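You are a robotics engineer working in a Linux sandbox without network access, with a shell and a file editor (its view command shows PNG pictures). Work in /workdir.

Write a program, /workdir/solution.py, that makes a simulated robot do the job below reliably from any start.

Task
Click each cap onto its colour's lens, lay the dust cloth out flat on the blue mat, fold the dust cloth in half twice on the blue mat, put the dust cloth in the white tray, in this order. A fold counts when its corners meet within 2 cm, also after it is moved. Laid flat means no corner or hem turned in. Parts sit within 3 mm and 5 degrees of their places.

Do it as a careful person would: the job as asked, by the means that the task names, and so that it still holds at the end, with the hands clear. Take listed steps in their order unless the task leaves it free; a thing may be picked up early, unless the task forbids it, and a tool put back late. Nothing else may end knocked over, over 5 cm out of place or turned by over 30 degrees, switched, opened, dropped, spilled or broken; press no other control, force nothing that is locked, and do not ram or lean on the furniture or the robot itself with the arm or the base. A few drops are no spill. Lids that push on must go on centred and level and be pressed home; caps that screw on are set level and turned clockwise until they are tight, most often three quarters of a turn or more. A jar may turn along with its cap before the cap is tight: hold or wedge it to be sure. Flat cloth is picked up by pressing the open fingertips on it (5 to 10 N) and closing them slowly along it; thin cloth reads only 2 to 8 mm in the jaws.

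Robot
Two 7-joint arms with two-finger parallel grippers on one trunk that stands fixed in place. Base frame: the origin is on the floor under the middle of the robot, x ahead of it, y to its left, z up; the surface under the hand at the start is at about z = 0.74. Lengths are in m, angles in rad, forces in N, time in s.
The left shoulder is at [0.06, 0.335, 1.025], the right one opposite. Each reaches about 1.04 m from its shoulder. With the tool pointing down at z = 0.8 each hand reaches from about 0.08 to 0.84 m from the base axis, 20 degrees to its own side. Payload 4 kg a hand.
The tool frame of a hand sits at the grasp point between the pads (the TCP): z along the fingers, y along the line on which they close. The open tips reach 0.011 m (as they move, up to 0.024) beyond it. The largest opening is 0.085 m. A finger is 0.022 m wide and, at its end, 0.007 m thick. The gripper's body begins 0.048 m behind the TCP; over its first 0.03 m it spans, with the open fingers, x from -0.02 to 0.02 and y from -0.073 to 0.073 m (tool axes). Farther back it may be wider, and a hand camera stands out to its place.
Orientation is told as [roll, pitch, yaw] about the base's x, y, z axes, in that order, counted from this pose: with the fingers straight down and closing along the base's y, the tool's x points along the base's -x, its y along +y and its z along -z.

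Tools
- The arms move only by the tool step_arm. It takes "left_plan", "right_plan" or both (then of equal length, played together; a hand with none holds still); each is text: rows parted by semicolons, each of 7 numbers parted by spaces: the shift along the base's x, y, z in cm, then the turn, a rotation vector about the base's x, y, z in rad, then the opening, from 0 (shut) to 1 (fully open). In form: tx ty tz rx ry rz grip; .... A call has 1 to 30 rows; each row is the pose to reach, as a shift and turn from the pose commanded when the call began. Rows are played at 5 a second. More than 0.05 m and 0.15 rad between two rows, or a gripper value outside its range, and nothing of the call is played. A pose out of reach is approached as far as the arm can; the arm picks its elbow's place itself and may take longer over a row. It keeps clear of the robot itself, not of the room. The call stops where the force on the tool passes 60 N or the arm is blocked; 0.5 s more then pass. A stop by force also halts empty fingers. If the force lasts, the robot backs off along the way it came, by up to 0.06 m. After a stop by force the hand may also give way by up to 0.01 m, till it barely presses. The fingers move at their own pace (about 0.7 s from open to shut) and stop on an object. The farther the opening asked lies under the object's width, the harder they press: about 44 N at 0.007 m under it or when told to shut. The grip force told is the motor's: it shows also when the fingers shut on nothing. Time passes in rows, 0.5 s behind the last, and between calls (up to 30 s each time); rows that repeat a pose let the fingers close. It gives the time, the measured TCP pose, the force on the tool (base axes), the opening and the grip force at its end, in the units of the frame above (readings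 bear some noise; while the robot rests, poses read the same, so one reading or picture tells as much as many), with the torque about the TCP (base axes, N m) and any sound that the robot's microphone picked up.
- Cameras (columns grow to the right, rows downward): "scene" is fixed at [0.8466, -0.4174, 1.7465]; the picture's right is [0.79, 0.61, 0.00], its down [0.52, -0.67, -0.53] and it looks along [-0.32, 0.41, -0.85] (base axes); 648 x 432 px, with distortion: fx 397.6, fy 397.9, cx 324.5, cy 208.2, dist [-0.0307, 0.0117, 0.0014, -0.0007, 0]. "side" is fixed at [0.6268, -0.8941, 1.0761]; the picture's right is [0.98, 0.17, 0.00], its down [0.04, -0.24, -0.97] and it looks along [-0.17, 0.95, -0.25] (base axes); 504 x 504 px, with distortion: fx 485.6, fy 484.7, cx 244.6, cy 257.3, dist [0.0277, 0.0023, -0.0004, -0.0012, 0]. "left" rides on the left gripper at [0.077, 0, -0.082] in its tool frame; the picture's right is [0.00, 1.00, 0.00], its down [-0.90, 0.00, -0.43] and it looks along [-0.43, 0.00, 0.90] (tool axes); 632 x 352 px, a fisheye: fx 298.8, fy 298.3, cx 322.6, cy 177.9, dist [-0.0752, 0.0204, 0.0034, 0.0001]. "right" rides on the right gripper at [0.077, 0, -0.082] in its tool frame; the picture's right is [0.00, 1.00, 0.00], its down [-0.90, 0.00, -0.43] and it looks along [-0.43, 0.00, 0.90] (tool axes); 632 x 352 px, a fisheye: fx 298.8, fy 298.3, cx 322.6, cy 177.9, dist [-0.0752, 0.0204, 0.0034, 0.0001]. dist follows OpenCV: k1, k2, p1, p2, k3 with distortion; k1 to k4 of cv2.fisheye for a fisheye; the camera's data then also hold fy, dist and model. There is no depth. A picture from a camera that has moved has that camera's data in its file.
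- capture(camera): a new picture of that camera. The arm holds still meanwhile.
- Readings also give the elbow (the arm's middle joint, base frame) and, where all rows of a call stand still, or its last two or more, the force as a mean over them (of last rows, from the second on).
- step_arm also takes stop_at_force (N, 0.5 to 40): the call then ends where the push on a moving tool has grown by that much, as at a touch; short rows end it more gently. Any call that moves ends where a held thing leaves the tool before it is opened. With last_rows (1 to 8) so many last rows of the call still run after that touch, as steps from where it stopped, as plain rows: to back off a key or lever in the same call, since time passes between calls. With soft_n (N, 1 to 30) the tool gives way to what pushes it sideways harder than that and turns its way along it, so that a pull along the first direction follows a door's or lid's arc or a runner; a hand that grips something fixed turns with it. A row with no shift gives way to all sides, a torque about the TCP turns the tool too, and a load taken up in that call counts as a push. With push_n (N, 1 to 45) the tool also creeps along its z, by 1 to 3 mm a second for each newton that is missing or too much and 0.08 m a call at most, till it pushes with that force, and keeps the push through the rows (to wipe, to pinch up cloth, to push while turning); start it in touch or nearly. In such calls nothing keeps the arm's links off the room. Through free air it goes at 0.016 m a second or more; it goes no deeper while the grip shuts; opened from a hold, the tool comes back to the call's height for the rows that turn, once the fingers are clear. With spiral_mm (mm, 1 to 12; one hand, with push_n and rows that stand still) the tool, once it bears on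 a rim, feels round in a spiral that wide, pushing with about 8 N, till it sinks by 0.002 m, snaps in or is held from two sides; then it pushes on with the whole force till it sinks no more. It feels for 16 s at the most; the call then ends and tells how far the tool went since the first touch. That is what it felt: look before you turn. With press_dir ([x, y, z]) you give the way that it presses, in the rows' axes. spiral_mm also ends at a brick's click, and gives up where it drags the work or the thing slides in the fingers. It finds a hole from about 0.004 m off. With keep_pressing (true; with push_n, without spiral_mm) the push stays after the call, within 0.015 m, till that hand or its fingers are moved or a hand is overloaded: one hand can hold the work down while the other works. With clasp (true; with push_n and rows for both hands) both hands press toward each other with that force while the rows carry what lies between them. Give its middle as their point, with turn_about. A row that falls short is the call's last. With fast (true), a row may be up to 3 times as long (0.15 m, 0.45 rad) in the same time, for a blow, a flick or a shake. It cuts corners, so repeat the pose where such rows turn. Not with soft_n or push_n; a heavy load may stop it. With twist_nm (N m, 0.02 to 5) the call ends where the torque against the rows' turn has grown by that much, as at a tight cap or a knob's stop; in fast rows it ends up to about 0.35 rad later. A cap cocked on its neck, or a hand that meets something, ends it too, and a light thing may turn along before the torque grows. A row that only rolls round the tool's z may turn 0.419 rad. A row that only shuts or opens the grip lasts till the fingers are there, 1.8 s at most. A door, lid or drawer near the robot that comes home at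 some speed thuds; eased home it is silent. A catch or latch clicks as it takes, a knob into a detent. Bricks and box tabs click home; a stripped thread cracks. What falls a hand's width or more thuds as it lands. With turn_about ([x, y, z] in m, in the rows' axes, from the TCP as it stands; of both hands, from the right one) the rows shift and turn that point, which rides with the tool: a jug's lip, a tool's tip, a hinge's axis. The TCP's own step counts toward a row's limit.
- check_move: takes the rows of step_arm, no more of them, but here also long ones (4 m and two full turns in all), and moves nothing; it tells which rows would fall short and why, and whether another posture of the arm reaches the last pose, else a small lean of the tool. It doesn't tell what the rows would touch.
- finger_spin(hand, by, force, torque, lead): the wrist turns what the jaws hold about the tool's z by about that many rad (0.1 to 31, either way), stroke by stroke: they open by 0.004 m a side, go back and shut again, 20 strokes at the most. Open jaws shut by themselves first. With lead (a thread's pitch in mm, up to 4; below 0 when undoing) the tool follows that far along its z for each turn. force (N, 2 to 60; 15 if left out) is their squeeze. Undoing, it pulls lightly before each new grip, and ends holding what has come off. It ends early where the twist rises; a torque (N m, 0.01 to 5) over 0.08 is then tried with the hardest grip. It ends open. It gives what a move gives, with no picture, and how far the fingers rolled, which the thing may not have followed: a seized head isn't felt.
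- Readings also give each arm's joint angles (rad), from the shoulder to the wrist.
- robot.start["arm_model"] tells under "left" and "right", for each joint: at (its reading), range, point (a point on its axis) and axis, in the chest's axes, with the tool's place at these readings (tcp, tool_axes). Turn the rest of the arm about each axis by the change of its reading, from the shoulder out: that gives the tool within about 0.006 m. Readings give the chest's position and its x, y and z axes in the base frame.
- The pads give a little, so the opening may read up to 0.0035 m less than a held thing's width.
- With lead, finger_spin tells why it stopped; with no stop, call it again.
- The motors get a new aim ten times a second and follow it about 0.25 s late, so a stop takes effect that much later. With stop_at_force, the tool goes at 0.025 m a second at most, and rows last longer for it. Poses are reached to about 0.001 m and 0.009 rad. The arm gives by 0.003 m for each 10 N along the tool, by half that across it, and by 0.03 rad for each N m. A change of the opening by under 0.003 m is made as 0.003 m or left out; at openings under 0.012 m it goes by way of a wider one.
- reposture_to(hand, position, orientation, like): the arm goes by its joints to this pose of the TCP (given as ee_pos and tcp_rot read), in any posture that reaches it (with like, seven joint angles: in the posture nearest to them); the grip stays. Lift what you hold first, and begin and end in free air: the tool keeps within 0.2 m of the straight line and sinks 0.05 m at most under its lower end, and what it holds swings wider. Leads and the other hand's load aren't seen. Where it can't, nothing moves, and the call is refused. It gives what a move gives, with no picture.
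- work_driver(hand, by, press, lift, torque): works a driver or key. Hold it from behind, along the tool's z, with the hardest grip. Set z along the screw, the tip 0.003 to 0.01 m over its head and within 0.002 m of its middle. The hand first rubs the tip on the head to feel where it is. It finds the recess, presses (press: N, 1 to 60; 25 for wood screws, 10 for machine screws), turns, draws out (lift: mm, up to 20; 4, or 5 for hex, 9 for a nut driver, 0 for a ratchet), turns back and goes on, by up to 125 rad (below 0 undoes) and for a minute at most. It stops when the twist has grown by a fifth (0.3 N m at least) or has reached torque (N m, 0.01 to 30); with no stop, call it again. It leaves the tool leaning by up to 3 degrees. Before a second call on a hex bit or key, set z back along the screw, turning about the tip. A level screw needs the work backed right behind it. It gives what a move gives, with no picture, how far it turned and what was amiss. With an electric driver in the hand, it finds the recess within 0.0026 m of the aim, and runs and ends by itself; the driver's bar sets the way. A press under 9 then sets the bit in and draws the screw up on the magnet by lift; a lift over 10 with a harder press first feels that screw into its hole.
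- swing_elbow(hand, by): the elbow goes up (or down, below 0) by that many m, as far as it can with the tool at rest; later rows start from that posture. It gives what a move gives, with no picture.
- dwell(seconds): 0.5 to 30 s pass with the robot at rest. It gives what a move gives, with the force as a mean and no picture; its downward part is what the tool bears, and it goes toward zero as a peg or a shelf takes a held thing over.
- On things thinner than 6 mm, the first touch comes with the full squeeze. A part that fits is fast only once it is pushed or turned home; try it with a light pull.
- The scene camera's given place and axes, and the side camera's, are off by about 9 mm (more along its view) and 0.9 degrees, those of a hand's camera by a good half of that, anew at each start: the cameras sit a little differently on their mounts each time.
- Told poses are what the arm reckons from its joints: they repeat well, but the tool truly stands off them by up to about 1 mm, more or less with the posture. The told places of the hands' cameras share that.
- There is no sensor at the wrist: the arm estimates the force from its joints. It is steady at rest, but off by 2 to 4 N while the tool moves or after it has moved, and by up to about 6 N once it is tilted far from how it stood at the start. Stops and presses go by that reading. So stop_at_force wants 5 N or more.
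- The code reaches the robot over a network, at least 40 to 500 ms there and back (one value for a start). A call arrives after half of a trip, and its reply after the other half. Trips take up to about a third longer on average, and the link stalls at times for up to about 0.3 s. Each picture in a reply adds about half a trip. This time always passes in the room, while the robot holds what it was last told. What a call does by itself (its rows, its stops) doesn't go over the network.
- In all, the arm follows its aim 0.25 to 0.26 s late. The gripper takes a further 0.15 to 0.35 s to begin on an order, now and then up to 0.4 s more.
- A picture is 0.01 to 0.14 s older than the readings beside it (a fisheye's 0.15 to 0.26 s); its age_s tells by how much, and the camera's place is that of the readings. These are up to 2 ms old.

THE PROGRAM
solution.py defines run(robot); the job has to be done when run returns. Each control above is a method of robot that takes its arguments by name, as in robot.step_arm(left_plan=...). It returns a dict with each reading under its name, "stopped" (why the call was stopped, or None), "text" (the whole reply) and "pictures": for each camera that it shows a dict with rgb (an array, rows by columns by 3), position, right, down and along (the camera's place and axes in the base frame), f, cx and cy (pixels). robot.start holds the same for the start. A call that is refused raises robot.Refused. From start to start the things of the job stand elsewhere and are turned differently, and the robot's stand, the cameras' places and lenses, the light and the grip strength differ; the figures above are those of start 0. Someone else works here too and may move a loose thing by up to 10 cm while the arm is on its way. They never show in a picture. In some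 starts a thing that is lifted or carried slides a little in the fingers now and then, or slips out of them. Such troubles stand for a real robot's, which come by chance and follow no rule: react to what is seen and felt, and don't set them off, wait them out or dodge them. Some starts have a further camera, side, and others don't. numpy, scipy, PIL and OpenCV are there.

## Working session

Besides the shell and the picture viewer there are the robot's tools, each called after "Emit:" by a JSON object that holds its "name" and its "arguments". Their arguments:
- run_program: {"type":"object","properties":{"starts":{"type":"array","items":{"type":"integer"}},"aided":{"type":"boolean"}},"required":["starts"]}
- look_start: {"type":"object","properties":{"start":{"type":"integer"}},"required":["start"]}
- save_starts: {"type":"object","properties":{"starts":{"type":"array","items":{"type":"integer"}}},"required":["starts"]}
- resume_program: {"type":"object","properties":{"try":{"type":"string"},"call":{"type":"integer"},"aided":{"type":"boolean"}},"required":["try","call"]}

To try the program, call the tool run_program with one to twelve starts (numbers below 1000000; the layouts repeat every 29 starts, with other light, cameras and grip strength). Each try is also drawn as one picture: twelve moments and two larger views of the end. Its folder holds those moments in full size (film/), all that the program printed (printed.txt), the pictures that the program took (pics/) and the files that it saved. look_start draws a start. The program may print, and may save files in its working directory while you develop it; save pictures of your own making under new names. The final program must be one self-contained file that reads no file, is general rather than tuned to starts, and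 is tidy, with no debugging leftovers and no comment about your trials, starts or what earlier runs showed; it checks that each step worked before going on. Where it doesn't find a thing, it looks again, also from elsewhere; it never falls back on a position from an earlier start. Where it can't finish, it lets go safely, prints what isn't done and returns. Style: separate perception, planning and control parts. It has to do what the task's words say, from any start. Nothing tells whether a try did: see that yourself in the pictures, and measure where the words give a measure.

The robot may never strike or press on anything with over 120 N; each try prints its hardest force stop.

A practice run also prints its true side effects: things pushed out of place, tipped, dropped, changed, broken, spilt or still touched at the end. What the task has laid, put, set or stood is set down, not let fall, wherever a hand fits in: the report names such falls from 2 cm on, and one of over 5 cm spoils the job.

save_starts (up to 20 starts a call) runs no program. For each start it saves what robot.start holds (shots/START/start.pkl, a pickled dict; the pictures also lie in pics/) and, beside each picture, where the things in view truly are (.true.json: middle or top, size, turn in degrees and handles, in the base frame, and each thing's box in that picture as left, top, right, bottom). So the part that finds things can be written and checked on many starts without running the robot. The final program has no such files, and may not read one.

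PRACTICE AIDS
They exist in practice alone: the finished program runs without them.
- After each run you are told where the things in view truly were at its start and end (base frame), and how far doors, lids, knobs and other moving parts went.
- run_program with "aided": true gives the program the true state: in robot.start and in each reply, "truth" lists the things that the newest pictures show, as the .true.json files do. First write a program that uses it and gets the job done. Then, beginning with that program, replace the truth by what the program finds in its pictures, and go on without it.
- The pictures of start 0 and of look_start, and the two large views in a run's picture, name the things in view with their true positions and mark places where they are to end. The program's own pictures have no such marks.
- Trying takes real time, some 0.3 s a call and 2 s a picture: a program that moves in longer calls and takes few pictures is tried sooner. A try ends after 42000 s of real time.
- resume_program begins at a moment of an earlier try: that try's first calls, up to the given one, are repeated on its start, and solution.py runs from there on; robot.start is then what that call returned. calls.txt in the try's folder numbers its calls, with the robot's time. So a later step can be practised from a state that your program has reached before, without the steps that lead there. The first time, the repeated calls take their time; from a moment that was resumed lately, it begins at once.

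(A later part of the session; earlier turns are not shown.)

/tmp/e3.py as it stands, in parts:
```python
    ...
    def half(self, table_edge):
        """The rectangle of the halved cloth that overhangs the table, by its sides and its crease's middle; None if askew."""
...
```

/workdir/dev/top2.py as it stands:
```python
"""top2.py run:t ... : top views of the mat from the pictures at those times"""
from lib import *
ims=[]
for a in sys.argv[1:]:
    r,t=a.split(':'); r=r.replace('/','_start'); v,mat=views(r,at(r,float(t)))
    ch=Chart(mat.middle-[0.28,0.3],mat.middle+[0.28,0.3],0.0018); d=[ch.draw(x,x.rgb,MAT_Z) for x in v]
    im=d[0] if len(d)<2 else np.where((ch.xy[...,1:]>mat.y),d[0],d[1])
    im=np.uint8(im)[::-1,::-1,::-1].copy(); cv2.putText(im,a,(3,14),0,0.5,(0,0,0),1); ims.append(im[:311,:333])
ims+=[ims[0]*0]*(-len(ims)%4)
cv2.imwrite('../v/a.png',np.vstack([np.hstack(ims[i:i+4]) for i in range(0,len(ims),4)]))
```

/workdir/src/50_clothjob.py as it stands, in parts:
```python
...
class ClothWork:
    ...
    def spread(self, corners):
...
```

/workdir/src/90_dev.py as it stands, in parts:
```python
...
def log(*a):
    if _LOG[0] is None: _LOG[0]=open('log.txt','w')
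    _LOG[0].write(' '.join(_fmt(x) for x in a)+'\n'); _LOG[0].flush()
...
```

```bash
cd /workdir; cat > dev/story.sh <<'E'
#!/bin/bash
# story.sh run starts...
r=$1; shift
for s in "$@"; do echo "== $s"; python3 - <<P
import re
out=[]
for l in open('/workdir/runs/${r}_start$s/log.txt'):
    l=l.strip()
    if m:=re.match(r'CLOTH overview t(\d+).*open (\S+)',l): out.append('t%s:%s'%m.groups())
    elif l.startswith('flat? True'): out.append('FLAT')
    elif m:=re.match(r'spread \((\S+?)[ )]',l): out.append('spread(%s)'%m[1])
    elif m:=re.match(r'span (\S+)',l): out.append('s%.0f'%(2000*float(m[1])))
    elif l.startswith('slide'): out.append('slide')
    elif m:=re.match(r'CLOTH half.*\] (.*) open',l): out.append('half '+m[1])
    elif m:=re.match(r'(before|stow|scooped).*max (\d+) w(\S+)',l): out.append('%s=%s'%m.groups()[:2]+(' w'+m[3])*(m[1]=='scooped'))
    elif l.startswith(('TROUBLE','DONE','CRASH','CAPS')): out.append('<'+l.replace('TROUBLE ','')[:60]+'>')
print(' '.join(out))
P
done
E
chmod +x dev/story.sh; dev/story.sh 161 1 7 14 24 27 12
```

```text
== 1
t29:0.39 <the fingers closed on nothing> t67:0.39 spread(2.54) s261 t134:0.99 slide t150:1.00 FLAT <the fingers missed the middle of an edge> t195:0.94 slide t214:1.00 FLAT half 21:8 30:6 t295:0.27 stow=9 before=9 scooped=21 w14.1 <the fingers did not get all four corners> t351:0.23 stow=16 before=16 scooped=18 w4.7 stow=21 <the second fold is askew> <DONE (folding the cloth putting the cloth in the tray) 447.6>
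== 7
t25:0.39 t50:0.40 t83:0.42 spread(3.08f) <an arm could not go on> t112:0.42 spread(3.21f) s188 <the hands would meet> t225:0.35 t256:0.38 spread(2.56) s149 <the hands would meet> <DONE (folding the cloth putting the cloth in the tray) 308.6>
== 14
t25:0.39 t59:0.31 spread(3.24) <it has been moved> t93:0.30 spread(3.17) s265 t154:0.48 spread(3.62f) s194 <the hands would meet> t238:0.35 spread(2.56f) s260 t302:0.85 t333:0.30 t365:0.41 spread(2.71f) <the hands would meet> <DONE (folding the cloth putting the cloth in the tray) 415.1>
== 24
t28:0.39 t66:0.36 spread(2.48f) s266 t131:0.80 t166:0.78 t197:0.45 spread(2.14) s265 t260:0.98 slide t277:1.00 FLAT half 21:7 30:11 t359:0.27 stow=10 before=10 scooped=12 w4.4 stow=13 <DONE () 423.3000>
== 27
t25:0.39 t57:0.35 t86:0.33 spread(2.70f) <the hands would meet> <the hands would meet> <the hands would meet> <DONE (folding the cloth putting the cloth in the tray) 118.3>
== 12
t26:0.39 t59:0.38 spread(3.11f) <the hands would meet> t112:0.38 spread(3.43f) s266 t174:0.55 <the fingers closed on nothing> t202:0.56 t230:0.50 t260:0.36 spread(3.20f) s215 <the hands would meet> <DONE (folding the cloth putting the cloth in the tray) 351.1>
```

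```bash
cd /workdir; grep -A45 "flat? True" runs/161_start1/log.txt | grep -v "straighten\|^tray" | cut -c1-175 | head -48; grep "seen\|released" runs/161_start24/log.txt | cut -c1-150
```

```text
flat? True (0.11 0.36 0.33 0.04 [393 294] -0.0093) area 1.007
 pinch 0.000 ((l c2 w2.5 [-34 144 18.4]) (r c0 w2.5 [-29 172 18.7]))
 off left 0.0131 (0.1527 -0.1789)
TROUBLE the fingers missed the middle of an edge
 CLOTH then t175 [831 -168 743] [849 122 743] [496 152 743] [464 -144 744]  open 0.94 top 0.759
 CLOTH overview t195 [831 -168 743] [849 122 743] [496 152 743] [464 -144 744]  open 0.94 top 0.759
flat? False (0.12 0.34 0.42 0.22 [357 292] -0.0160) area 0.930
 slide (([832 113] [44 18.4]) ([817 -152] [61 3.7]))
 CLOTH overview t214 [897 -161 744] [895 137 743] [503 140 743] [501 -158 744]  open 1.00 top 0.750
flat? True (0.15 0.17 0.19 0.27 [392 294] -0.0050) area 1.010
 pinch 0.000 ((l c1 w2.5 [-12.5 -176 16.5]) (r c3 w2.5 [-24 -173 16.3]))
 off left 0.0050 (0.1801 -0.1701)
 off right 0.0006 (0.1764 -0.1775)
 CLOTH half t247 [500 -179 746] [401 100 721] 21:8 30:6 open 0.52 top 0.766
half [529 -3.1 410 198 302] True ([-1.1 4.0] [-1.6 -1.2 0.1 2.0 3.2] 491)
 scoop overhang 0.0386 (r c1 w2.9 [-11.5 0.1 -19.7])
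  seen ([-13.4 -9.0] [-15.4 -10.0]) [-8.0 14.5] [11.0 -90] [18.0 -88] [-9.0 11.5]
  seen ([3.1 0.5] [-5.6 -0.6]) [3.0 5.1] [9.4 -37] [16.4 -32] [1.0 2.1]
 CLOTH overview t295 [453 -127 745] [453 -129 749] 10:4 20:7 21:5 30:3 31:6 32:9 open 0.27 top 0.772
  released [3.2 8.7] [1.2 8.6] [6.1 9.9] [2.3 6.7]
folded [531 -35 1501 198 148] area 1.034 True ([-0.9 -1.4] [-2.6 -1.7 0.1 2.9 9.0] 603)
   stow [-0.2 -2.0] [-0.7 3.1] [1.9 -1.2] max 9 w85.1
in tray 0.3647
   before [-2.0 -0.1] [2.9 1.2] [-0.9 -2.1] max 9 w85.1
   drawn [-12.7 -2.9] [-8.7 -2.3] [1.6 -3.8] max 18 w59.7
  at [16.7 -6.6] [4.0 -9.5] [8.0 -8.9] [18.3 -10.4]
 scoop overhang 0.0233 (l c3 w14.1 [-18.5 7.1 -15.2])
   scooped [-6.6 -3.0] [-2.5 -3.4] [0.6 -4.0] max 21 w14.1
TROUBLE the fingers did not get all four corners
 CLOTH then t332 [403 7.0 752] [396 5.0 770] 10:19 20:21 21:5 30:4 31:19 32:21 open 0.25 top 0.773
 CLOTH overview t351 [420 11.0 699] [407 8.0 701] 10:13 20:16 21:5 30:6 31:14 32:16 open 0.23 top 0.772
  released [139 49] [136 62] [132 63] [133 49]
folded [469 -70 -90 196 145] area 0.762 True ([-3.3 -4.0] [-30 -2.1 -0.1 3.4 6.3] 463)
   stow [-13.2 -1.8] [-14.5 -4.7] [-0.5 -6.0] max 16 w85.1
in tray 0.3610
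   before [-12.7 -4.2] [-13.4 -7.2] [0.5 -6.0] max 16 w85.1
   drawn [-7.5 -4.2] [-7.9 -8.3] [1.9 -5.8] max 15 w59.3
  at [13.6 0.6] [6.2 -3.6] [5.8 -7.7] [15.5 -5.2]
 scoop overhang 0.0233 (l c3 w4.7 [-14.5 2.3 -19.5])
   scooped [-0.5 -3.1] [1.2 -7.9] [4.5 -16.5] max 18 w4.7
folded [571 318 104 193 160] area 1.016 True ([-6.3 11.1] [-12.6 -2.5 0.1 4.7 9.8] 282)
   stow [11.0 -0.1] [12.6 -4.3] [6.4 -15.7] max 21 w85.1
in tray 0.0419
folded [635 335 158 199 148] area 1.008 False ([-0.2 -0.6] [-0.6 -0.6 -0.2 0.4 0.5] 8)
TROUBLE the second fold is askew
 CLOTH then t438 [530 387 747] [533 387 749] 10:4 20:9 21:6 30:6 31:6 32:7 open 0.27 top 0.776
  seen ([-4.6 3.1] [-15.9 3.4]) [3.1 20.0] [15.1 -91] [21 -87] [6.1 12.0]
  seen ([-0.5 -1.4] [-4.1 -2.7]) [-0.8 8.1] [16.8 -37] [20 -31] [2.7 0.3]
  released [2.8 8.2] [4.3 1.3] [0.7 9.1] [5.4 0.4]
```

```bash
cd /workdir; tail -12 runs/161_start27/log.txt | cut -c1-210; grep -m1 -B7 "would meet" runs/161_start12/log.txt | cut -c1-200;  grep -m1 -B6 "not go on" runs/161_start7/log.txt | cut -c1-330; cd dev; python3 top2.py 161/7:50 161/7:83 161/7:225 161/7:256 161/14:59 161/14:154 161/14:238 161/14:302 161/24:66 161/24:131 161/24:166 161/24:197 161/27:57 161/27:86 161/12:59 161/12:174
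```

```text
  STEP t=111.2  (GAP 0.002) l [0.7072, 0.169, 0.9084] F[-1.2, -0.4, 0.0] w0.0852
 corner left 0.30 moved [-28 12.2] err [61 52]
TROUBLE the hands would meet
 CLOTH then t112 [796 -194 747] [689 64 743] 31:90 32:84 open 0.34 top 0.803
  STEP t=114.7  (GAP 0.003) l [0.694, 0.1691, 0.9516] F[-0.4, -1.2, -0.7] w0.0852
TROUBLE the hands would meet
 CLOTH then t115 [796 -194 747] [689 64 743] 31:90 32:84 open 0.34 top 0.803
  STEP t=117.0  (GAP 0.005) r [0.6147, 0.1427, 0.869] F[1.0, -0.1, -0.5] w0.0032
TROUBLE the hands would meet
 CLOTH then t117 [785 -177 750] [685 84 743] 31:97 32:89 open 0.30 top 0.872
  STEP t=118.3  (GAP 0.006) l [0.6669, 0.1694, 1.0383] F[-0.4, -0.9, -0.6] w0.0852
DONE (folding the cloth putting the cloth in the tray) 118.3000
 CLOTH overview t59 [791 -237 743] [630 -42 744] [524 104 743] [581 11.0 763] 31:75 open 0.38 top 0.786
flat? False (- - - -) area 0.370
spread (3.11f 3.84f 3.90f) ([642 146] [580 6.2])
 corner right 0.42 moved [-1.7 -4.1] err [-2.6 -8.9]
 pinch 0.000 ((r c3 w2.4 [0.2 -0.7 -1.4]))
 corner left 0.44 moved [-23 -7.0] err [96 24]
  STEP t=90.6  (GAP 0.006) l [0.6264, 0.1173, 0.8182] F[-0.6, -0.9, 0.4] w0.0384
TROUBLE the hands would meet
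 pinch 0.000 ((r c0 w2.7 [-29 17.4 6.0]))
 CLOTH overview t83 [821 -362 755] [662 -138 761] [575 24 746] [654 -109 743] 31:35 open 0.42 top 0.772
flat? False (- - - -) area 0.411
spread (3.08f 3.47f) ([593 -167] [827 -358])
 corner right 0.49 moved [-7.4 4.6] err [-1.1 8.3]
  STEP t=89.5 stopped in row 3 (right hand): the arm was blocked (hand on something outside); the commanded pose is now the   r [0.8275, -0.3337, 0.8502] F[-0.5, 0.1, -0.9] w0.0381
TROUBLE an arm could not go on
```

View /workdir/v/a.png

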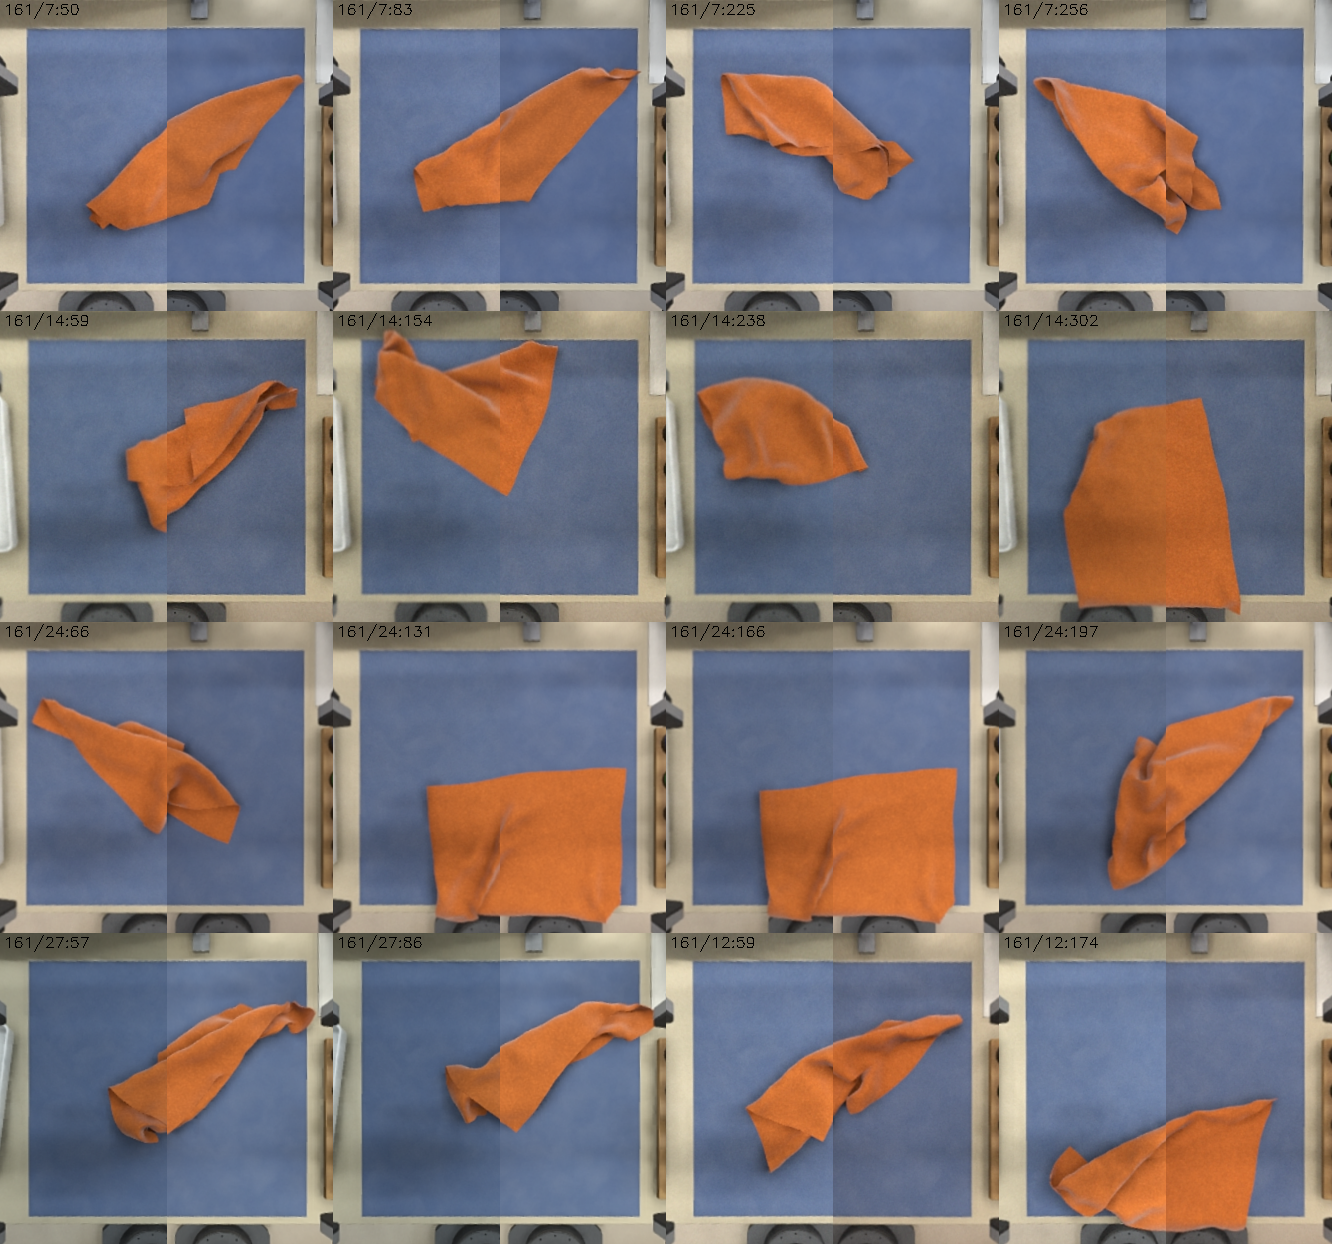

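```bash
cd /workdir; wc -l src/*.py; cat mk.sh; cat exp/full.py; cat src/00_head.py src/60_run.py src/90_dev.py
```

```text
    69 src/00_head.py
    97 src/10_see.py
   124 src/12_table.py
   172 src/14_caps.py
   169 src/16_cloth.py
    45 src/18_tray.py
   109 src/20_kin.py
    20 src/21_survey.py
    73 src/22_capplan.py
   382 src/24_clothplan.py
   122 src/30_arms.py
    37 src/35_site.py
   215 src/40_capjob.py
   325 src/50_clothjob.py
    28 src/60_run.py
    98 src/90_dev.py
  2085 total
#!/bin/bash
# mk.sh exp.py : library + experiment -> solution.py
cd /workdir; cat src/[0-8]*.py src/90_dev.py $1 > solution.py; python3 -m py_compile solution.py
python3 dev/names.py solution.py | grep -v 'self in top\|self shoulder\|self barrel\|self band'
CLOTH_TRIES=4
_run=run
def run(robot):
    try: _run(robot)
    except Exception as e:
        import traceback; log('CRASH',traceback.format_exc()[-900:])
"""Caps the lenses, spreads the dust cloth, folds it twice and puts it in the tray."""
import re
from collections import namedtuple
from contextlib import suppress
from itertools import product

import cv2
import numpy as np
from scipy import ndimage
from scipy.spatial.transform import Rotation

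HANDS = ("left", "right")
UP = np.array([0.0, 0.0, 1.0])
TABLE_Z = 0.74
MAT_Z = 0.742

DEBUG = {}  # DEV
Pose = namedtuple("Pose", "p R grip")


class Trouble(Exception):
    """A step did not go as planned."""


def unit(v):
    v = np.asarray(v, float)
    return v / np.linalg.norm(v)


def heading(angle):
    return np.array([np.cos(angle), np.sin(angle)])


def azimuth(v):
    return float(np.arctan2(v[1], v[0]))


def wrap(angle, period=2 * np.pi):
    return (angle + period / 2) % period - period / 2


def point(xy, z):
    return np.array([xy[0], xy[1], z], float)


def turn(vector):
    return Rotation.from_rotvec(vector).as_matrix()


def turn_between(first, second):
    return Rotation.from_matrix(second @ first.T).as_rotvec()


def fit(errors, guess, spread, tolerances):
    """Least squares that ignores outliers; each value is expected within its spread of the guess."""
    guess, spread = np.array(guess, float), np.array(spread, float)
    values = guess.copy()
    for tolerance in tolerances:
        error = errors(values)
        slopes = np.column_stack([(errors(values + step) - error) * 100 for step in np.diag(spread) / 100])
        weighted = slopes.T * (0.1 * tolerance ** 2 / (tolerance ** 2 + error ** 2) ** 2)
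        values -= spread * np.linalg.solve(weighted @ slopes + np.eye(len(values)),
                                           weighted @ error + (values - guess) / spread)
    return values


def narrowing(first, last, steps=12):
    return [*np.geomspace(first, last, steps), last, last]



# ---------------------------------------------------------------------------
# The job
# ---------------------------------------------------------------------------

def cap_lenses(arms, site):
    """Gives the colours that are left undone."""
    try:
        return Capping(arms, site).cap_all()
    except Trouble as trouble:
        print(f"caps: {trouble}")
        return CAP_COLOURS


def run(robot):
    arms = Arms(robot)
    try:
        site = Site(arms)
    except Trouble as trouble:
        print(f"Not done: any of the job, as {trouble}.")
        return
    save_site(arms, site)  # DEV
    undone = [f"the {colour} cap" for colour in cap_lenses(arms, site)]
    log("CAPS", undone, arms.reading["time_s"])  # DEV
    undone += ClothWork(arms, site).finish()
    print(f"Not done: {', '.join(undone)}." if undone else "Done: the lenses are capped and the folded cloth is in the tray.")
    log("DONE", undone, arms.reading["time_s"])  # DEV

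import time as _time
_T=[_time.time()]
QUIET=[True]
def log_step(A,rows,options):
    r=A.reading; gap=min(hand_gap(*[rows[h][k] if h in rows else A.pose(h) for h in HANDS]) for k in range(len(next(iter(rows.values())))))
    odd=['GAP %.3f'%gap]*(gap<0.015)+[l[:150] for l in r['text'].split('\n') if 'out of reach' in l or l.startswith('heard') and 'snap' not in l]
    for h in rows:
        j=r[h+'_joint angles']
        if j[1]<0.2 or abs(j[0])>1.8 or abs(j[6])>2.95: odd.append('%s joints %s'%(h,j))
    if QUIET[0] and not odd and (not r['stopped'] or 'spiral_mm' in options or 'left the tool' in r['stopped']): return
    log('  STEP t=%.1f'%r['time_s'],(r['stopped'] or '')[:110],odd or '',' | '.join('%s %s F%s w%.4f'%(h[0],r[h+'_ee_pos'],r[h+'_force'],r[h+'_width']) for h in rows))
def truth(r):
    return {t['name']:t for t in (r.get('truth') or [])}
def true_corners(A,show=True):
    c=truth(A.reading).get('dust cloth')
    if not c: return None
    k=np.array(c['own_corners'])
    if show: print('  CLOTH',c['own_corners'],c['lies_open'],c['top_z'],{f'{i}{j}':int(round(1000*np.linalg.norm(k[i]-k[j]))) for i in range(4) for j in range(i)})
    return k
def pinch(A,tg,g0=0.55,force=7,n=10,shift=None,g1=0):
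    A.follow([{h:tips_at(h,xy,0.035,R,g0) for h,(xy,R) in tg.items()},{h:tips_at(h,xy,0.002,R,g0) for h,(xy,R) in tg.items()}])
    rows={}
    for h in tg:
        p=A.pose(h); s=shift[h] if shift else np.zeros(3)
        rows[h]=[p]*2+[Pose(p.p+s*k/n,p.R,g0+(g1-g0)*k/n) for k in range(1,n+1)]+[Pose(p.p+s,p.R,g1)]
    return A.play(rows,push_n=force)
def chk(A,hand,poses):
    now=A.pose(hand)
    plan="; ".join(" ".join("%.4f"%v for v in [*(100*(p.p-now.p)),*turn_between(now.R,p.R),p.grip]) for p in poses)
    t=A.robot.check_move(**{hand+'_plan':plan})['text']
    return 'ok' if t.startswith('every') else t[26:200]
def lower_tip_at(p,R,grip):
    w=grip*FULL_OPENING; n=R[:,1]*np.sign(R[2,1])
    return Pose(np.array(p)+n*w/2-(TIP_AHEAD-0.013*grip**2)*R[:,2],R,grip)

np.set_printoptions(precision=4,suppress=True,legacy='1.25')
def _fmt(a):
    if isinstance(a,(float,np.floating)): return '%.4f'%a
    if isinstance(a,np.ndarray): return '['+' '.join('%.0f'%(1000*x) if abs(x)>0.02 else '%.1f'%(1000*x) for x in a.ravel())+']'
    if isinstance(a,(tuple,list)): return '('+' '.join(_fmt(x) for x in a)+')'
    return str(a)
_LOG=[None]
def log(*a):
    if _LOG[0] is None: _LOG[0]=open('log.txt','w')
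    _LOG[0].write(' '.join(_fmt(x) for x in a)+'\n'); _LOG[0].flush()
def true_cap(A,c):
    t=truth(A.reading).get(c+' lens cap'); return t and (np.array(t['centre']),t['tilt'])
def log_cloth(A,tag):
    c=truth(A.reading).get('dust cloth')
    if not c: return None
    k=np.array(c['own_corners']); d={f'{i}{j}':int(round(1000*np.linalg.norm(k[i]-k[j]))) for i in range(4) for j in range(i)}
    near=' '.join('%s:%d'%(a,b) for a,b in d.items() if b<100)
    log(' CLOTH',tag,'t%.0f'%A.reading['time_s'],*(k[:2] if near.count(':')>1 else k),near,'open %.2f'%c['lies_open'],'top %.3f'%c['top_z'])
    return k
def rel(A,hand,p):
    q=A.pose(hand); return (p-tips_of(q))@q.R
def rel_near(A,hand):
    k=true_corners(A,0)
    if k is None: return ''
    t=tips_of(A.pose(hand)); i=np.linalg.norm(k-t,axis=1).argmin(); return ('%s c%d w%.1f'%(hand[0],i,1000*A.width(hand)),rel(A,hand,k[i]))
def true_ends(A,hand):
    k=true_corners(A,0)
    if k is None: return ''
    t=tips_of(A.pose(hand)); i=np.argsort(np.abs(k[:,1]-t[1]))[:2]
    return [rel(A,hand,k[j]) for j in i]
def save_site(A,S):
    import pickle
    pickle.dump(dict(mounts=A.mounts,mat=tuple(S.mat),mats={h:tuple(m) for h,m in S.mats.items()},edge=S.table_edge,model=A.robot.start['arm_model']),open('site.pkl','wb'))
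def load_site(robot,name):
    import pickle
    d=pickle.load(open(f'/workdir/runs/{name}/site.pkl','rb')); robot.start.setdefault('pictures',{}); robot.start['arm_model']=d['model']
    A=Arms(robot); A.mounts=d['mounts']; S=Site.__new__(Site); S.arms=A; S.mat=Rectangle(*d['mat']); S.mats={h:Rectangle(*m) for h,m in d['mats'].items()}; S.table_edge=d['edge']
    for h in HANDS:
        if A.width(h)<0.007: A.grip[h]=0
    return A,S
def resumed(robot):
    import glob,pickle,os
    t=robot.start['time_s']; p=np.array(robot.start['left_ee_pos'])
    found=[f for f in sorted(glob.glob('/workdir/runs/*_start*/site.pkl'))[-40:] if os.path.exists(f[:-8]+'calls.txt') and any(l.split()[3]=='dwell' and abs(float(l.split()[1])-t)<0.06 for l in open(f[:-8]+'calls.txt') if len(l.split())>3)
           and abs(pickle.load(open(f,'rb'))['mat'][1]-truth(robot.start)['blue mat']['top'][1])<0.01]
    log('site',t,[f.split('/')[-2] for f in found]); A,S=load_site(robot,found[0].split('/')[-2]); save_site(A,S); return A,S
def variant(options):
    import os
    f='/workdir/exp/counter'; k=int(open(f).read()); open(f,'w').write(str(k+1)); v=options[k%len(options)]; log('VARIANT',k,v); return v
def log_stack(A,tag,lower):
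    k=true_corners(A,0)
    if k is not None: log(' ',tag,*((k[:,:2]-lower.middle)@lower.axes.T))
def peek(A,hand,T,phi,elev=0.6,d=0.16):
    R=tool(phi,np.pi/2-elev-0.445); cam=np.array(T)-d*np.array([np.cos(elev)*np.cos(phi),np.cos(elev)*np.sin(phi),-np.sin(elev)])
    g=Pose(cam-R@[0.077,0,-0.082],R,1); up=g._replace(p=g.p+0.08*UP)
    A.travel({hand:up}); A.follow([{hand:g}]); v=A.look(hand)[0]; A.follow([{hand:up}]); return v
def gaps(A,tag,ref):
    k=true_corners(A,0)
    if k is None: return
    log('  ',tag,*((k[1:,:2]-k[0,:2])@Rectangle(0,0,ref,0,0).axes.T),'max %.0f'%(1000*np.linalg.norm(k[:,None]-k[None],axis=2).max()),'w%.1f'%(1000*A.width('left')))
def half_goal(S):
    o=np.array([S.table_edge-OVERHANG,min(0.15,S.mat.y+0.17)]); return Rectangle(*(o+HALF_SIZE*[0.5,-0.5]@Rectangle(0,0,FOLD_YAW,0,0).axes),FOLD_YAW,*HALF_SIZE)
```

```bash
cd /workdir; cat src/50_clothjob.py
```

```text
# ---------------------------------------------------------------------------
# Control: the cloth
# ---------------------------------------------------------------------------

PLEAT_WIDTHS = (0.00175, 0.0045)
STACK_WIDTHS = (0.0035, 0.008)
CLOTH_TRIES = 12


class ClothWork:
    """Both hands spread the cloth, fold it twice and put it in the tray."""

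    def __init__(self, arms, site):
        self.arms, self.site, self.mat = arms, site, site.mat
        self.tray = self.folded = None
        self.folds = 0
        self.spreads = 0
        self.shakes = 0

    def finish(self):
        """Goes on from wherever a trouble has left the cloth; gives the steps that are left undone."""
        for _ in range(CLOTH_TRIES):
            try:
                if self.folds < 2:
                    self.fold_again(self.fold_once(*self.lay_flat()))
                self.stow()
                return []
            except Trouble as trouble:
                print(f"cloth: {trouble}")
                log("TROUBLE", trouble); log_cloth(self.arms, "then")  # DEV
                self.let_go()
        return ["folding the cloth"] * (self.folds < 2) + ["putting the cloth in the tray"]

    def lift(self, hands, height):
        self.arms.follow([{hand: pose._replace(p=pose.p + height * UP) for hand in hands if (pose := self.arms.pose(hand))}])

    def rise(self):
        """Lifts the hands that are near the table."""
        low = [hand for hand in HANDS if self.arms.pose(hand).p[2] < TABLE_Z + 0.12]
        if low:
            self.lift(low, 0.07)

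    def slip_off(self, hand):
        """Opens a hand and draws it back along its fingers."""
        pose = self.arms.pose(hand)
        pose = pose._replace(grip=max(pose.grip, 0.3))
        back = pose._replace(p=pose.p - 0.045 * pose.R[:, 2])
        self.arms.follow([{hand: pose}, {hand: back}, {hand: back._replace(p=point(back.p, max(back.p[2], TABLE_Z + 0.16)))}])

    def let_go(self):
        """Sets down what the hands hold, and takes them clear, as far as each of these moves succeeds."""
        aloft = [hand for hand in HANDS if self.arms.holds(hand) and tips_of(self.arms.pose(hand))[2] > MAT_Z + 0.05][:1]
        others = sorted((hand for hand in HANDS if hand not in aloft), key=lambda hand: -SIDE[hand] * self.arms.pose(hand).p[1])
        for move, hands in ((self.slip_off, others), (self.step_aside, others), (self.trail, aloft)):
            for hand in hands:
                with suppress(Trouble):
                    move(hand)

    def step_aside(self, hand):
        """Comes back from among the tall things first, as a move by the joints may swing wide."""
        pose = self.arms.pose(hand)
        if pose.p[0] > self.mat.x - 0.1:
            self.arms.travel({hand: Pose(np.array([self.mat.x - 0.15, pose.p[1], TABLE_Z + 0.28]), tool(azimuth(-pose.R[:, 0])), 1)})
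        self.arms.reposture(hand, aside_pose(hand, self.mat))

    def trail(self, hand):
        self.arms.follow(trailing_way(hand, self.arms.pose(hand), self.mat), step=0.035)
        self.slip_off(hand)
        self.folds = 0

    def carry(self, ways, step):
        """Moves the held cloth, and checks that the hands still have it."""
        self.arms.follow(ways, step=step)
        if not all(self.arms.holds(hand) for hand in ways[0]):
            raise Trouble("it has left the fingers")

    def look_over(self):
        """Lifts both hands over the mat and takes their pictures."""
        self.rise()
        self.arms.travel({hand: overview_pose(hand, self.mat) for hand in HANDS})
        views = self.arms.look(*HANDS)
        log_cloth(self.arms, "overview")  # DEV
        return views

    def overview(self):
        """The cloth's outline; once it has been on its way to the tray, it is looked for there too."""
        views = self.look_over()
        return Outline(views + self.look_at_tray() if self.tray else views, self.mat)

    def press_along(self, strokes, outline, radius):
        """Presses the fingertips on the cloth, if it still lies as it did, and keeps them pressed through some poses."""
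        starts = {hand: poses[0] for hand, poses in strokes.items()}
        self.arms.travel({hand: pose._replace(p=pose.p + 0.046 * UP) for hand, pose in starts.items()})
        self.arms.follow([starts], stop_at_force=15)
        if not all(outline.matches(view, tips_of(pose)[:2], radius) for view, pose in zip(self.arms.look(*starts), starts.values())):
            log(" match", DEBUG["match"])  # DEV
            raise Trouble("it has been moved")
        self.arms.play({hand: [pose._replace(p=pose.p + self.arms.pose(hand).p - poses[0].p) for pose in poses]
                        for hand, poses in strokes.items()}, push_n=9, press_dir=DOWNWARD)

    def pinch(self, nips, outline, radius):
        self.press_along({hand: [nip_pose(nip, 0.004)._replace(grip=share * nip.opening) for share in (1, 1, 0, 0)]
                          for hand, nip in nips.items()}, outline, radius)
        self.lift(nips, 0.025)
        log(" pinch", DEBUG["match"], [rel_near(self.arms, hand) for hand in nips])  # DEV

    def has_pleat(self, hand):
        return PLEAT_WIDTHS[0] < self.arms.width(hand) < PLEAT_WIDTHS[1]

    def unpinch(self, nips):
        """Sets the pleats down and opens the fingers along the cloth, which smooths them out."""
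        self.arms.follow([{hand: nip_pose(nip, 0.003)._replace(grip=0) for hand, nip in nips.items()}])
        self.arms.play({hand: [self.arms.pose(hand)._replace(grip=share * nip.opening) for share in (0, 0, 1)]
                        for hand, nip in nips.items()}, push_n=5, press_dir=DOWNWARD)
        self.lift(nips, 0.04)

    def take_corner(self, hand, corner):
        """Looks at a corner from close by and pinches it, anew after each miss; gives the corner as it was taken."""
        nip = corner_nip(hand, corner)[0]
        for attempt in range(5):
            self.arms.travel({hand: nip_pose(nip, 0.14)._replace(grip=1)})
            outline = Outline(self.arms.look(hand), self.mat)
            was = corner.xy  # DEV
            seen = outline.corner_near(corner.xy, 0.04)
            if seen and corner_nip(hand, seen._replace(way=corner.way)):
                corner = seen._replace(way=corner.way)
            elif abs(outline.depth(nip.xy) - 0.015) > 0.013:
                raise Trouble("a corner is not where it was")
            k = true_corners(self.arms, 0); log(" corner", hand, "%.2f" % corner.flaw, "moved", corner.xy - was, "err", k is not None and min(corner.xy - k[:, :2], key=np.linalg.norm))  # DEV
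            nip = corner_nip(hand, corner)[0]
            self.pinch({hand: nip}, outline, 0.05)
            if self.has_pleat(hand) or attempt >= 2 and self.arms.holds(hand):
                return corner
            self.unpinch({hand: nip})
        raise Trouble("the fingers got no hold of a corner")

    def spread(self, corners):
        self.spreads += 1
        if hand_gap(self.arms.pose("left"), nip_pose(corner_nip("right", corners["right"])[0], 0.14)) < 0.1:
            self.arms.travel({"left": aside_pose("left", self.mat)})
        corners["right"] = self.take_corner("right", corners["right"])
        self.arms.follow([{"right": SpreadPlan(corners, self.mat).making_room("right")}])
        corners["left"] = self.take_corner("left", corners["left"])
        plan = SpreadPlan(corners, self.mat)
        self.lift(HANDS, 0.05)
        self.arms.follow(plan.stretch(self.arms.poses()), stop_at_force=8)
        plan.note_span(self.arms.poses())
        log(" span", plan.half_span, [self.arms.force(hand) / 1000 for hand in HANDS])  # DEV
        self.carry(plan.hang(), 0.04)
        self.arms.follow(plan.lay(), step=0.025)
        log(" laid", [rel_near(self.arms, hand) for hand in HANDS])  # DEV
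        self.arms.follow(plan.release(), step=0.012)

    def shake_out(self, outline):
        """Undoes folds and tangles, each time from another side, so that other corners show."""
        hand, nip = loose_end(outline, self.mat, -2.0 + 2.4 * self.shakes)
        self.shakes += 1
        self.arms.travel({other: aside_pose(other, self.mat) for other in HANDS if other != hand})
        self.pinch({hand: nip}, outline, 0.05)
        if not self.arms.holds(hand):
            raise Trouble("the fingers closed on nothing")
        self.trail(hand)
        self.spreads = 0

    def slide(self, strokes):
        """Presses the shut fingertips on the cloth and slides it over the mat."""
        self.arms.travel({hand: nip_pose(start, 0.05) for hand, (start, _) in strokes.items()})
        self.arms.follow([{hand: nip_pose(start, 0.004) for hand, (start, _) in strokes.items()}])
        self.arms.play({hand: [between(nip_pose(start, 0.004), nip_pose(end, 0.004), share) for share in (0, 0, *np.linspace(0, 1, 11))]
                        for hand, (start, end) in strokes.items()}, push_n=6, press_dir=DOWNWARD)
        log(" slide", [(a.xy, b.xy - a.xy) for a, b in strokes.values()])  # DEV
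        self.lift(strokes, 0.03)

    def lay_flat(self):
        """Works on the cloth till it lies flat; gives its outline and its corners."""
        smoothed = 0
        for _ in range(10):
            outline = self.overview()
            corners = outline.flat_corners()
            log("flat?", corners is not None, DEBUG["flat"], "area %.3f" % (outline.area / CLOTH_SIZE.prod()))  # DEV
            if corners is not None and (smoothed or not self.spreads):
                self.folds = self.spreads = 0
                return outline, corners
            smoothed = smoothed + 1 if outline.area > 0.9 * CLOTH_SIZE.prod() and smoothed < 2 else 0
            if smoothed:
                self.slide(drawing_strokes(outline, self.mat))
            elif self.folds == 0 and self.spreads < 4 and (corners := short_edge(outline, self.mat)):
                log("spread", DEBUG["pairs"][:3], [k.xy for k in corners.values()])  # DEV
                self.spread(corners)
            else:
                self.shake_out(outline)
        raise Trouble("it does not lie flat")

    def pinch_middles(self, nips, outline):
        """Pinches the middles of edges, and checks that as much cloth lies on either side of each hand."""
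        self.pinch(nips, outline, 0.2)
        for view, hand in zip(self.arms.look(*nips), nips):
            off = off_middle(view, self.mat, tips_of(self.arms.pose(hand))[:2], nips[hand].yaw)
            log(" off", hand, off, DEBUG["ends"])  # DEV
            if not self.has_pleat(hand) or off > 0.006:
                self.unpinch(nips)
                raise Trouble("the fingers missed the middle of an edge")

    def fold_once(self, outline, corners):
        """Leaves the left hand on the crease; gives the rectangle of the halved cloth."""
        plan = FirstFoldPlan(corners, self.mat, self.site.table_edge)
        self.pinch_middles(plan.nips, outline)
        self.folds = 1
        self.carry(plan.hang(), 0.03)
        self.carry(plan.lay(), 0.025)
        self.arms.follow(plan.release(), step=0.03)
        self.lift(["right"], 0.08)
        self.arms.travel({"right": looking_pose(plan.goal.middle - 0.03 * plan.goal.axes[1], FOLD_YAW + np.pi, 0.26)})
        return self.halved(plan.goal)

    def halved(self, goal):
        outline, beyond = Outline(self.arms.look("right"), self.mat), self.site.table_edge + 0.005
        half = outline.sheet(HALF_SIZE, goal, beyond)
        log_cloth(self.arms, "half"); log("half", np.array(half), outline.fits(half, HALF_SIZE, HALF_PLAY, beyond), DEBUG["fits"])  # DEV
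        if not outline.fits(half, HALF_SIZE, HALF_PLAY, beyond):
            raise Trouble("the first fold is askew")
        return half

    def scoop_up(self, plan):
        first, *others = plan.approach()
        self.arms.travel(first)
        self.arms.follow(others)
        self.arms.follow(plan.scoop.close(), step=0.006)
        log(" scoop overhang", plan.scoop.overhang, rel_near(self.arms, plan.scoop.hand))  # DEV

    def fold_again(self, half):
        plan = SecondFoldPlan(half, self.mat, self.site.table_edge)
        self.arms.reposture("right", plan.above_corners(), WRIST_BENT_BACK)
        self.arms.follow(plan.approach())
        self.arms.follow(plan.scoop.close(), step=0.006)
        log(" scoop overhang", plan.scoop.overhang, rel_near(self.arms, plan.scoop.hand))  # DEV
        if not self.has_pleat("right"):
            raise Trouble("the fingers did not get both corners")
        plan.note_holds({hand: tips_of(self.arms.pose(hand))[:2] for hand in HANDS})
        self.carry(plan.hang(), 0.03)
        self.carry(plan.lay(), 0.02)
        for ahead in (0.09, 0.04):
            self.carry(plan.back(ahead), 0.02)
            seen = {hand: lower_corner(view, self.mat, plan.lower[hand], plan.end.axes * [[-SIDE[hand]], [-1]])
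                    for hand, view in zip(HANDS, self.arms.look(*HANDS))}
            log_stack(self.arms, "seen " + _fmt([xy if xy is None else xy - plan.lower[hand] for hand, xy in seen.items()]), plan.end)  # DEV
            plan.note_corners(seen)
        DEBUG["end"] = plan.end  # DEV
        self.arms.follow(plan.land(), step=0.015)
        for hand in ("right", "left"):
            self.arms.follow(plan.release(hand), step=0.03)
        self.folds, self.folded = 2, plan.goal
        self.lift(HANDS, 0.08)

    def quartered(self, outline):
        """The rectangle of the twice folded cloth, turned about as it was last."""
        guess = Rectangle.around(outline.border)
        self.folded = outline.sheet(QUARTER_SIZE, guess._replace(yaw=self.folded.yaw + wrap(guess.yaw - self.folded.yaw, np.pi / 2)))
        log("folded", np.array(self.folded), "area %.3f" % (4 * outline.area / np.prod(CLOTH_SIZE)), outline.fits(self.folded, QUARTER_SIZE, QUARTER_PLAY), DEBUG["fits"])  # DEV
        if not outline.fits(self.folded, QUARTER_SIZE, QUARTER_PLAY):
            self.folds = 1
            raise Trouble("the second fold is askew")
        return self.folded

    def note_tray(self, hand, view, least):
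        """Keeps the tray's place if a view confirms at least that share of its outline; tells whether it does."""
        tray, confirmed = find_tray(view, self.site.mats[hand])
        log("tray", hand, tray and np.array(tray), confirmed, truth(self.arms.reading).get("white tray", {}).get("top"))  # DEV
        if confirmed >= least:
            self.tray = tray
        return confirmed >= least

    def look_at_tray(self):
        """The left hand's view of the tray; the right one looks too where that is not enough to tell its place."""
        views = []
        for hand, other in (HANDS, HANDS[::-1]):
            self.arms.travel({other: aside_pose(other, self.mat)})
            self.arms.travel({hand: tray_poses(self.mat)[hand]})
            views += self.arms.look(hand)
            if self.note_tray(hand, views[-1], 0.7):
                break
        if self.tray is None:
            raise Trouble("the tray is not in sight")
        self.arms.travel({"right": aside_pose("right", self.mat)})
        return views[:1]

    def shift(self, stroke, outline):
        self.press_along(stroke, outline, 0.15)
        self.lift(stroke, 0.06)

    def lay_in_tray(self, folded, outline):
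        plan = StowPlan(folded, self.site.table_edge)
        gaps(self.arms, "before", folded.yaw)  # DEV
        self.shift(plan.to_edge(), outline)
        self.folded = plan.goal
        gaps(self.arms, "drawn", STOW_YAW); log_stack(self.arms, "at", Rectangle(*plan.goal.corners[3], STOW_YAW, 0, 0))  # DEV
        self.scoop_up(plan)
        gaps(self.arms, "scooped", STOW_YAW)  # DEV
        if not STACK_WIDTHS[0] < self.arms.width("left") < STACK_WIDTHS[1]:
            raise Trouble("the fingers did not get all four corners")
        self.carry(plan.hang() + plan.carry(self.tray), 0.035)
        self.note_tray("left", self.arms.look("left")[0], 0.5)
        self.carry(plan.lay(self.tray), 0.025)
        self.arms.follow(plan.release(self.tray))
        self.rise()

    def stow(self):
        """Goes on till the cloth is seen folded and all inside the tray."""
        views = self.look_over()
        log_stack(self.arms, "released", DEBUG["end"])  # DEV
        views += self.look_at_tray()
        for _ in range(4):
            outline = Outline(views, self.mat)
            folded = self.quartered(outline)
            gaps(self.arms, "stow", self.tray.yaw); log("in tray", self.tray.outside(outline.border).max())  # DEV
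            if self.tray.outside(outline.border).max() < -0.003:
                return
            if self.tray.outside(folded.middle) < 0:
                self.shift(shifting(folded, self.tray, folded.axes @ (self.tray.middle - folded.middle) / 2), outline)
            else:
                self.lay_in_tray(folded, outline)
            views = self.look_at_tray()
        raise Trouble("it is not all inside the tray")
```

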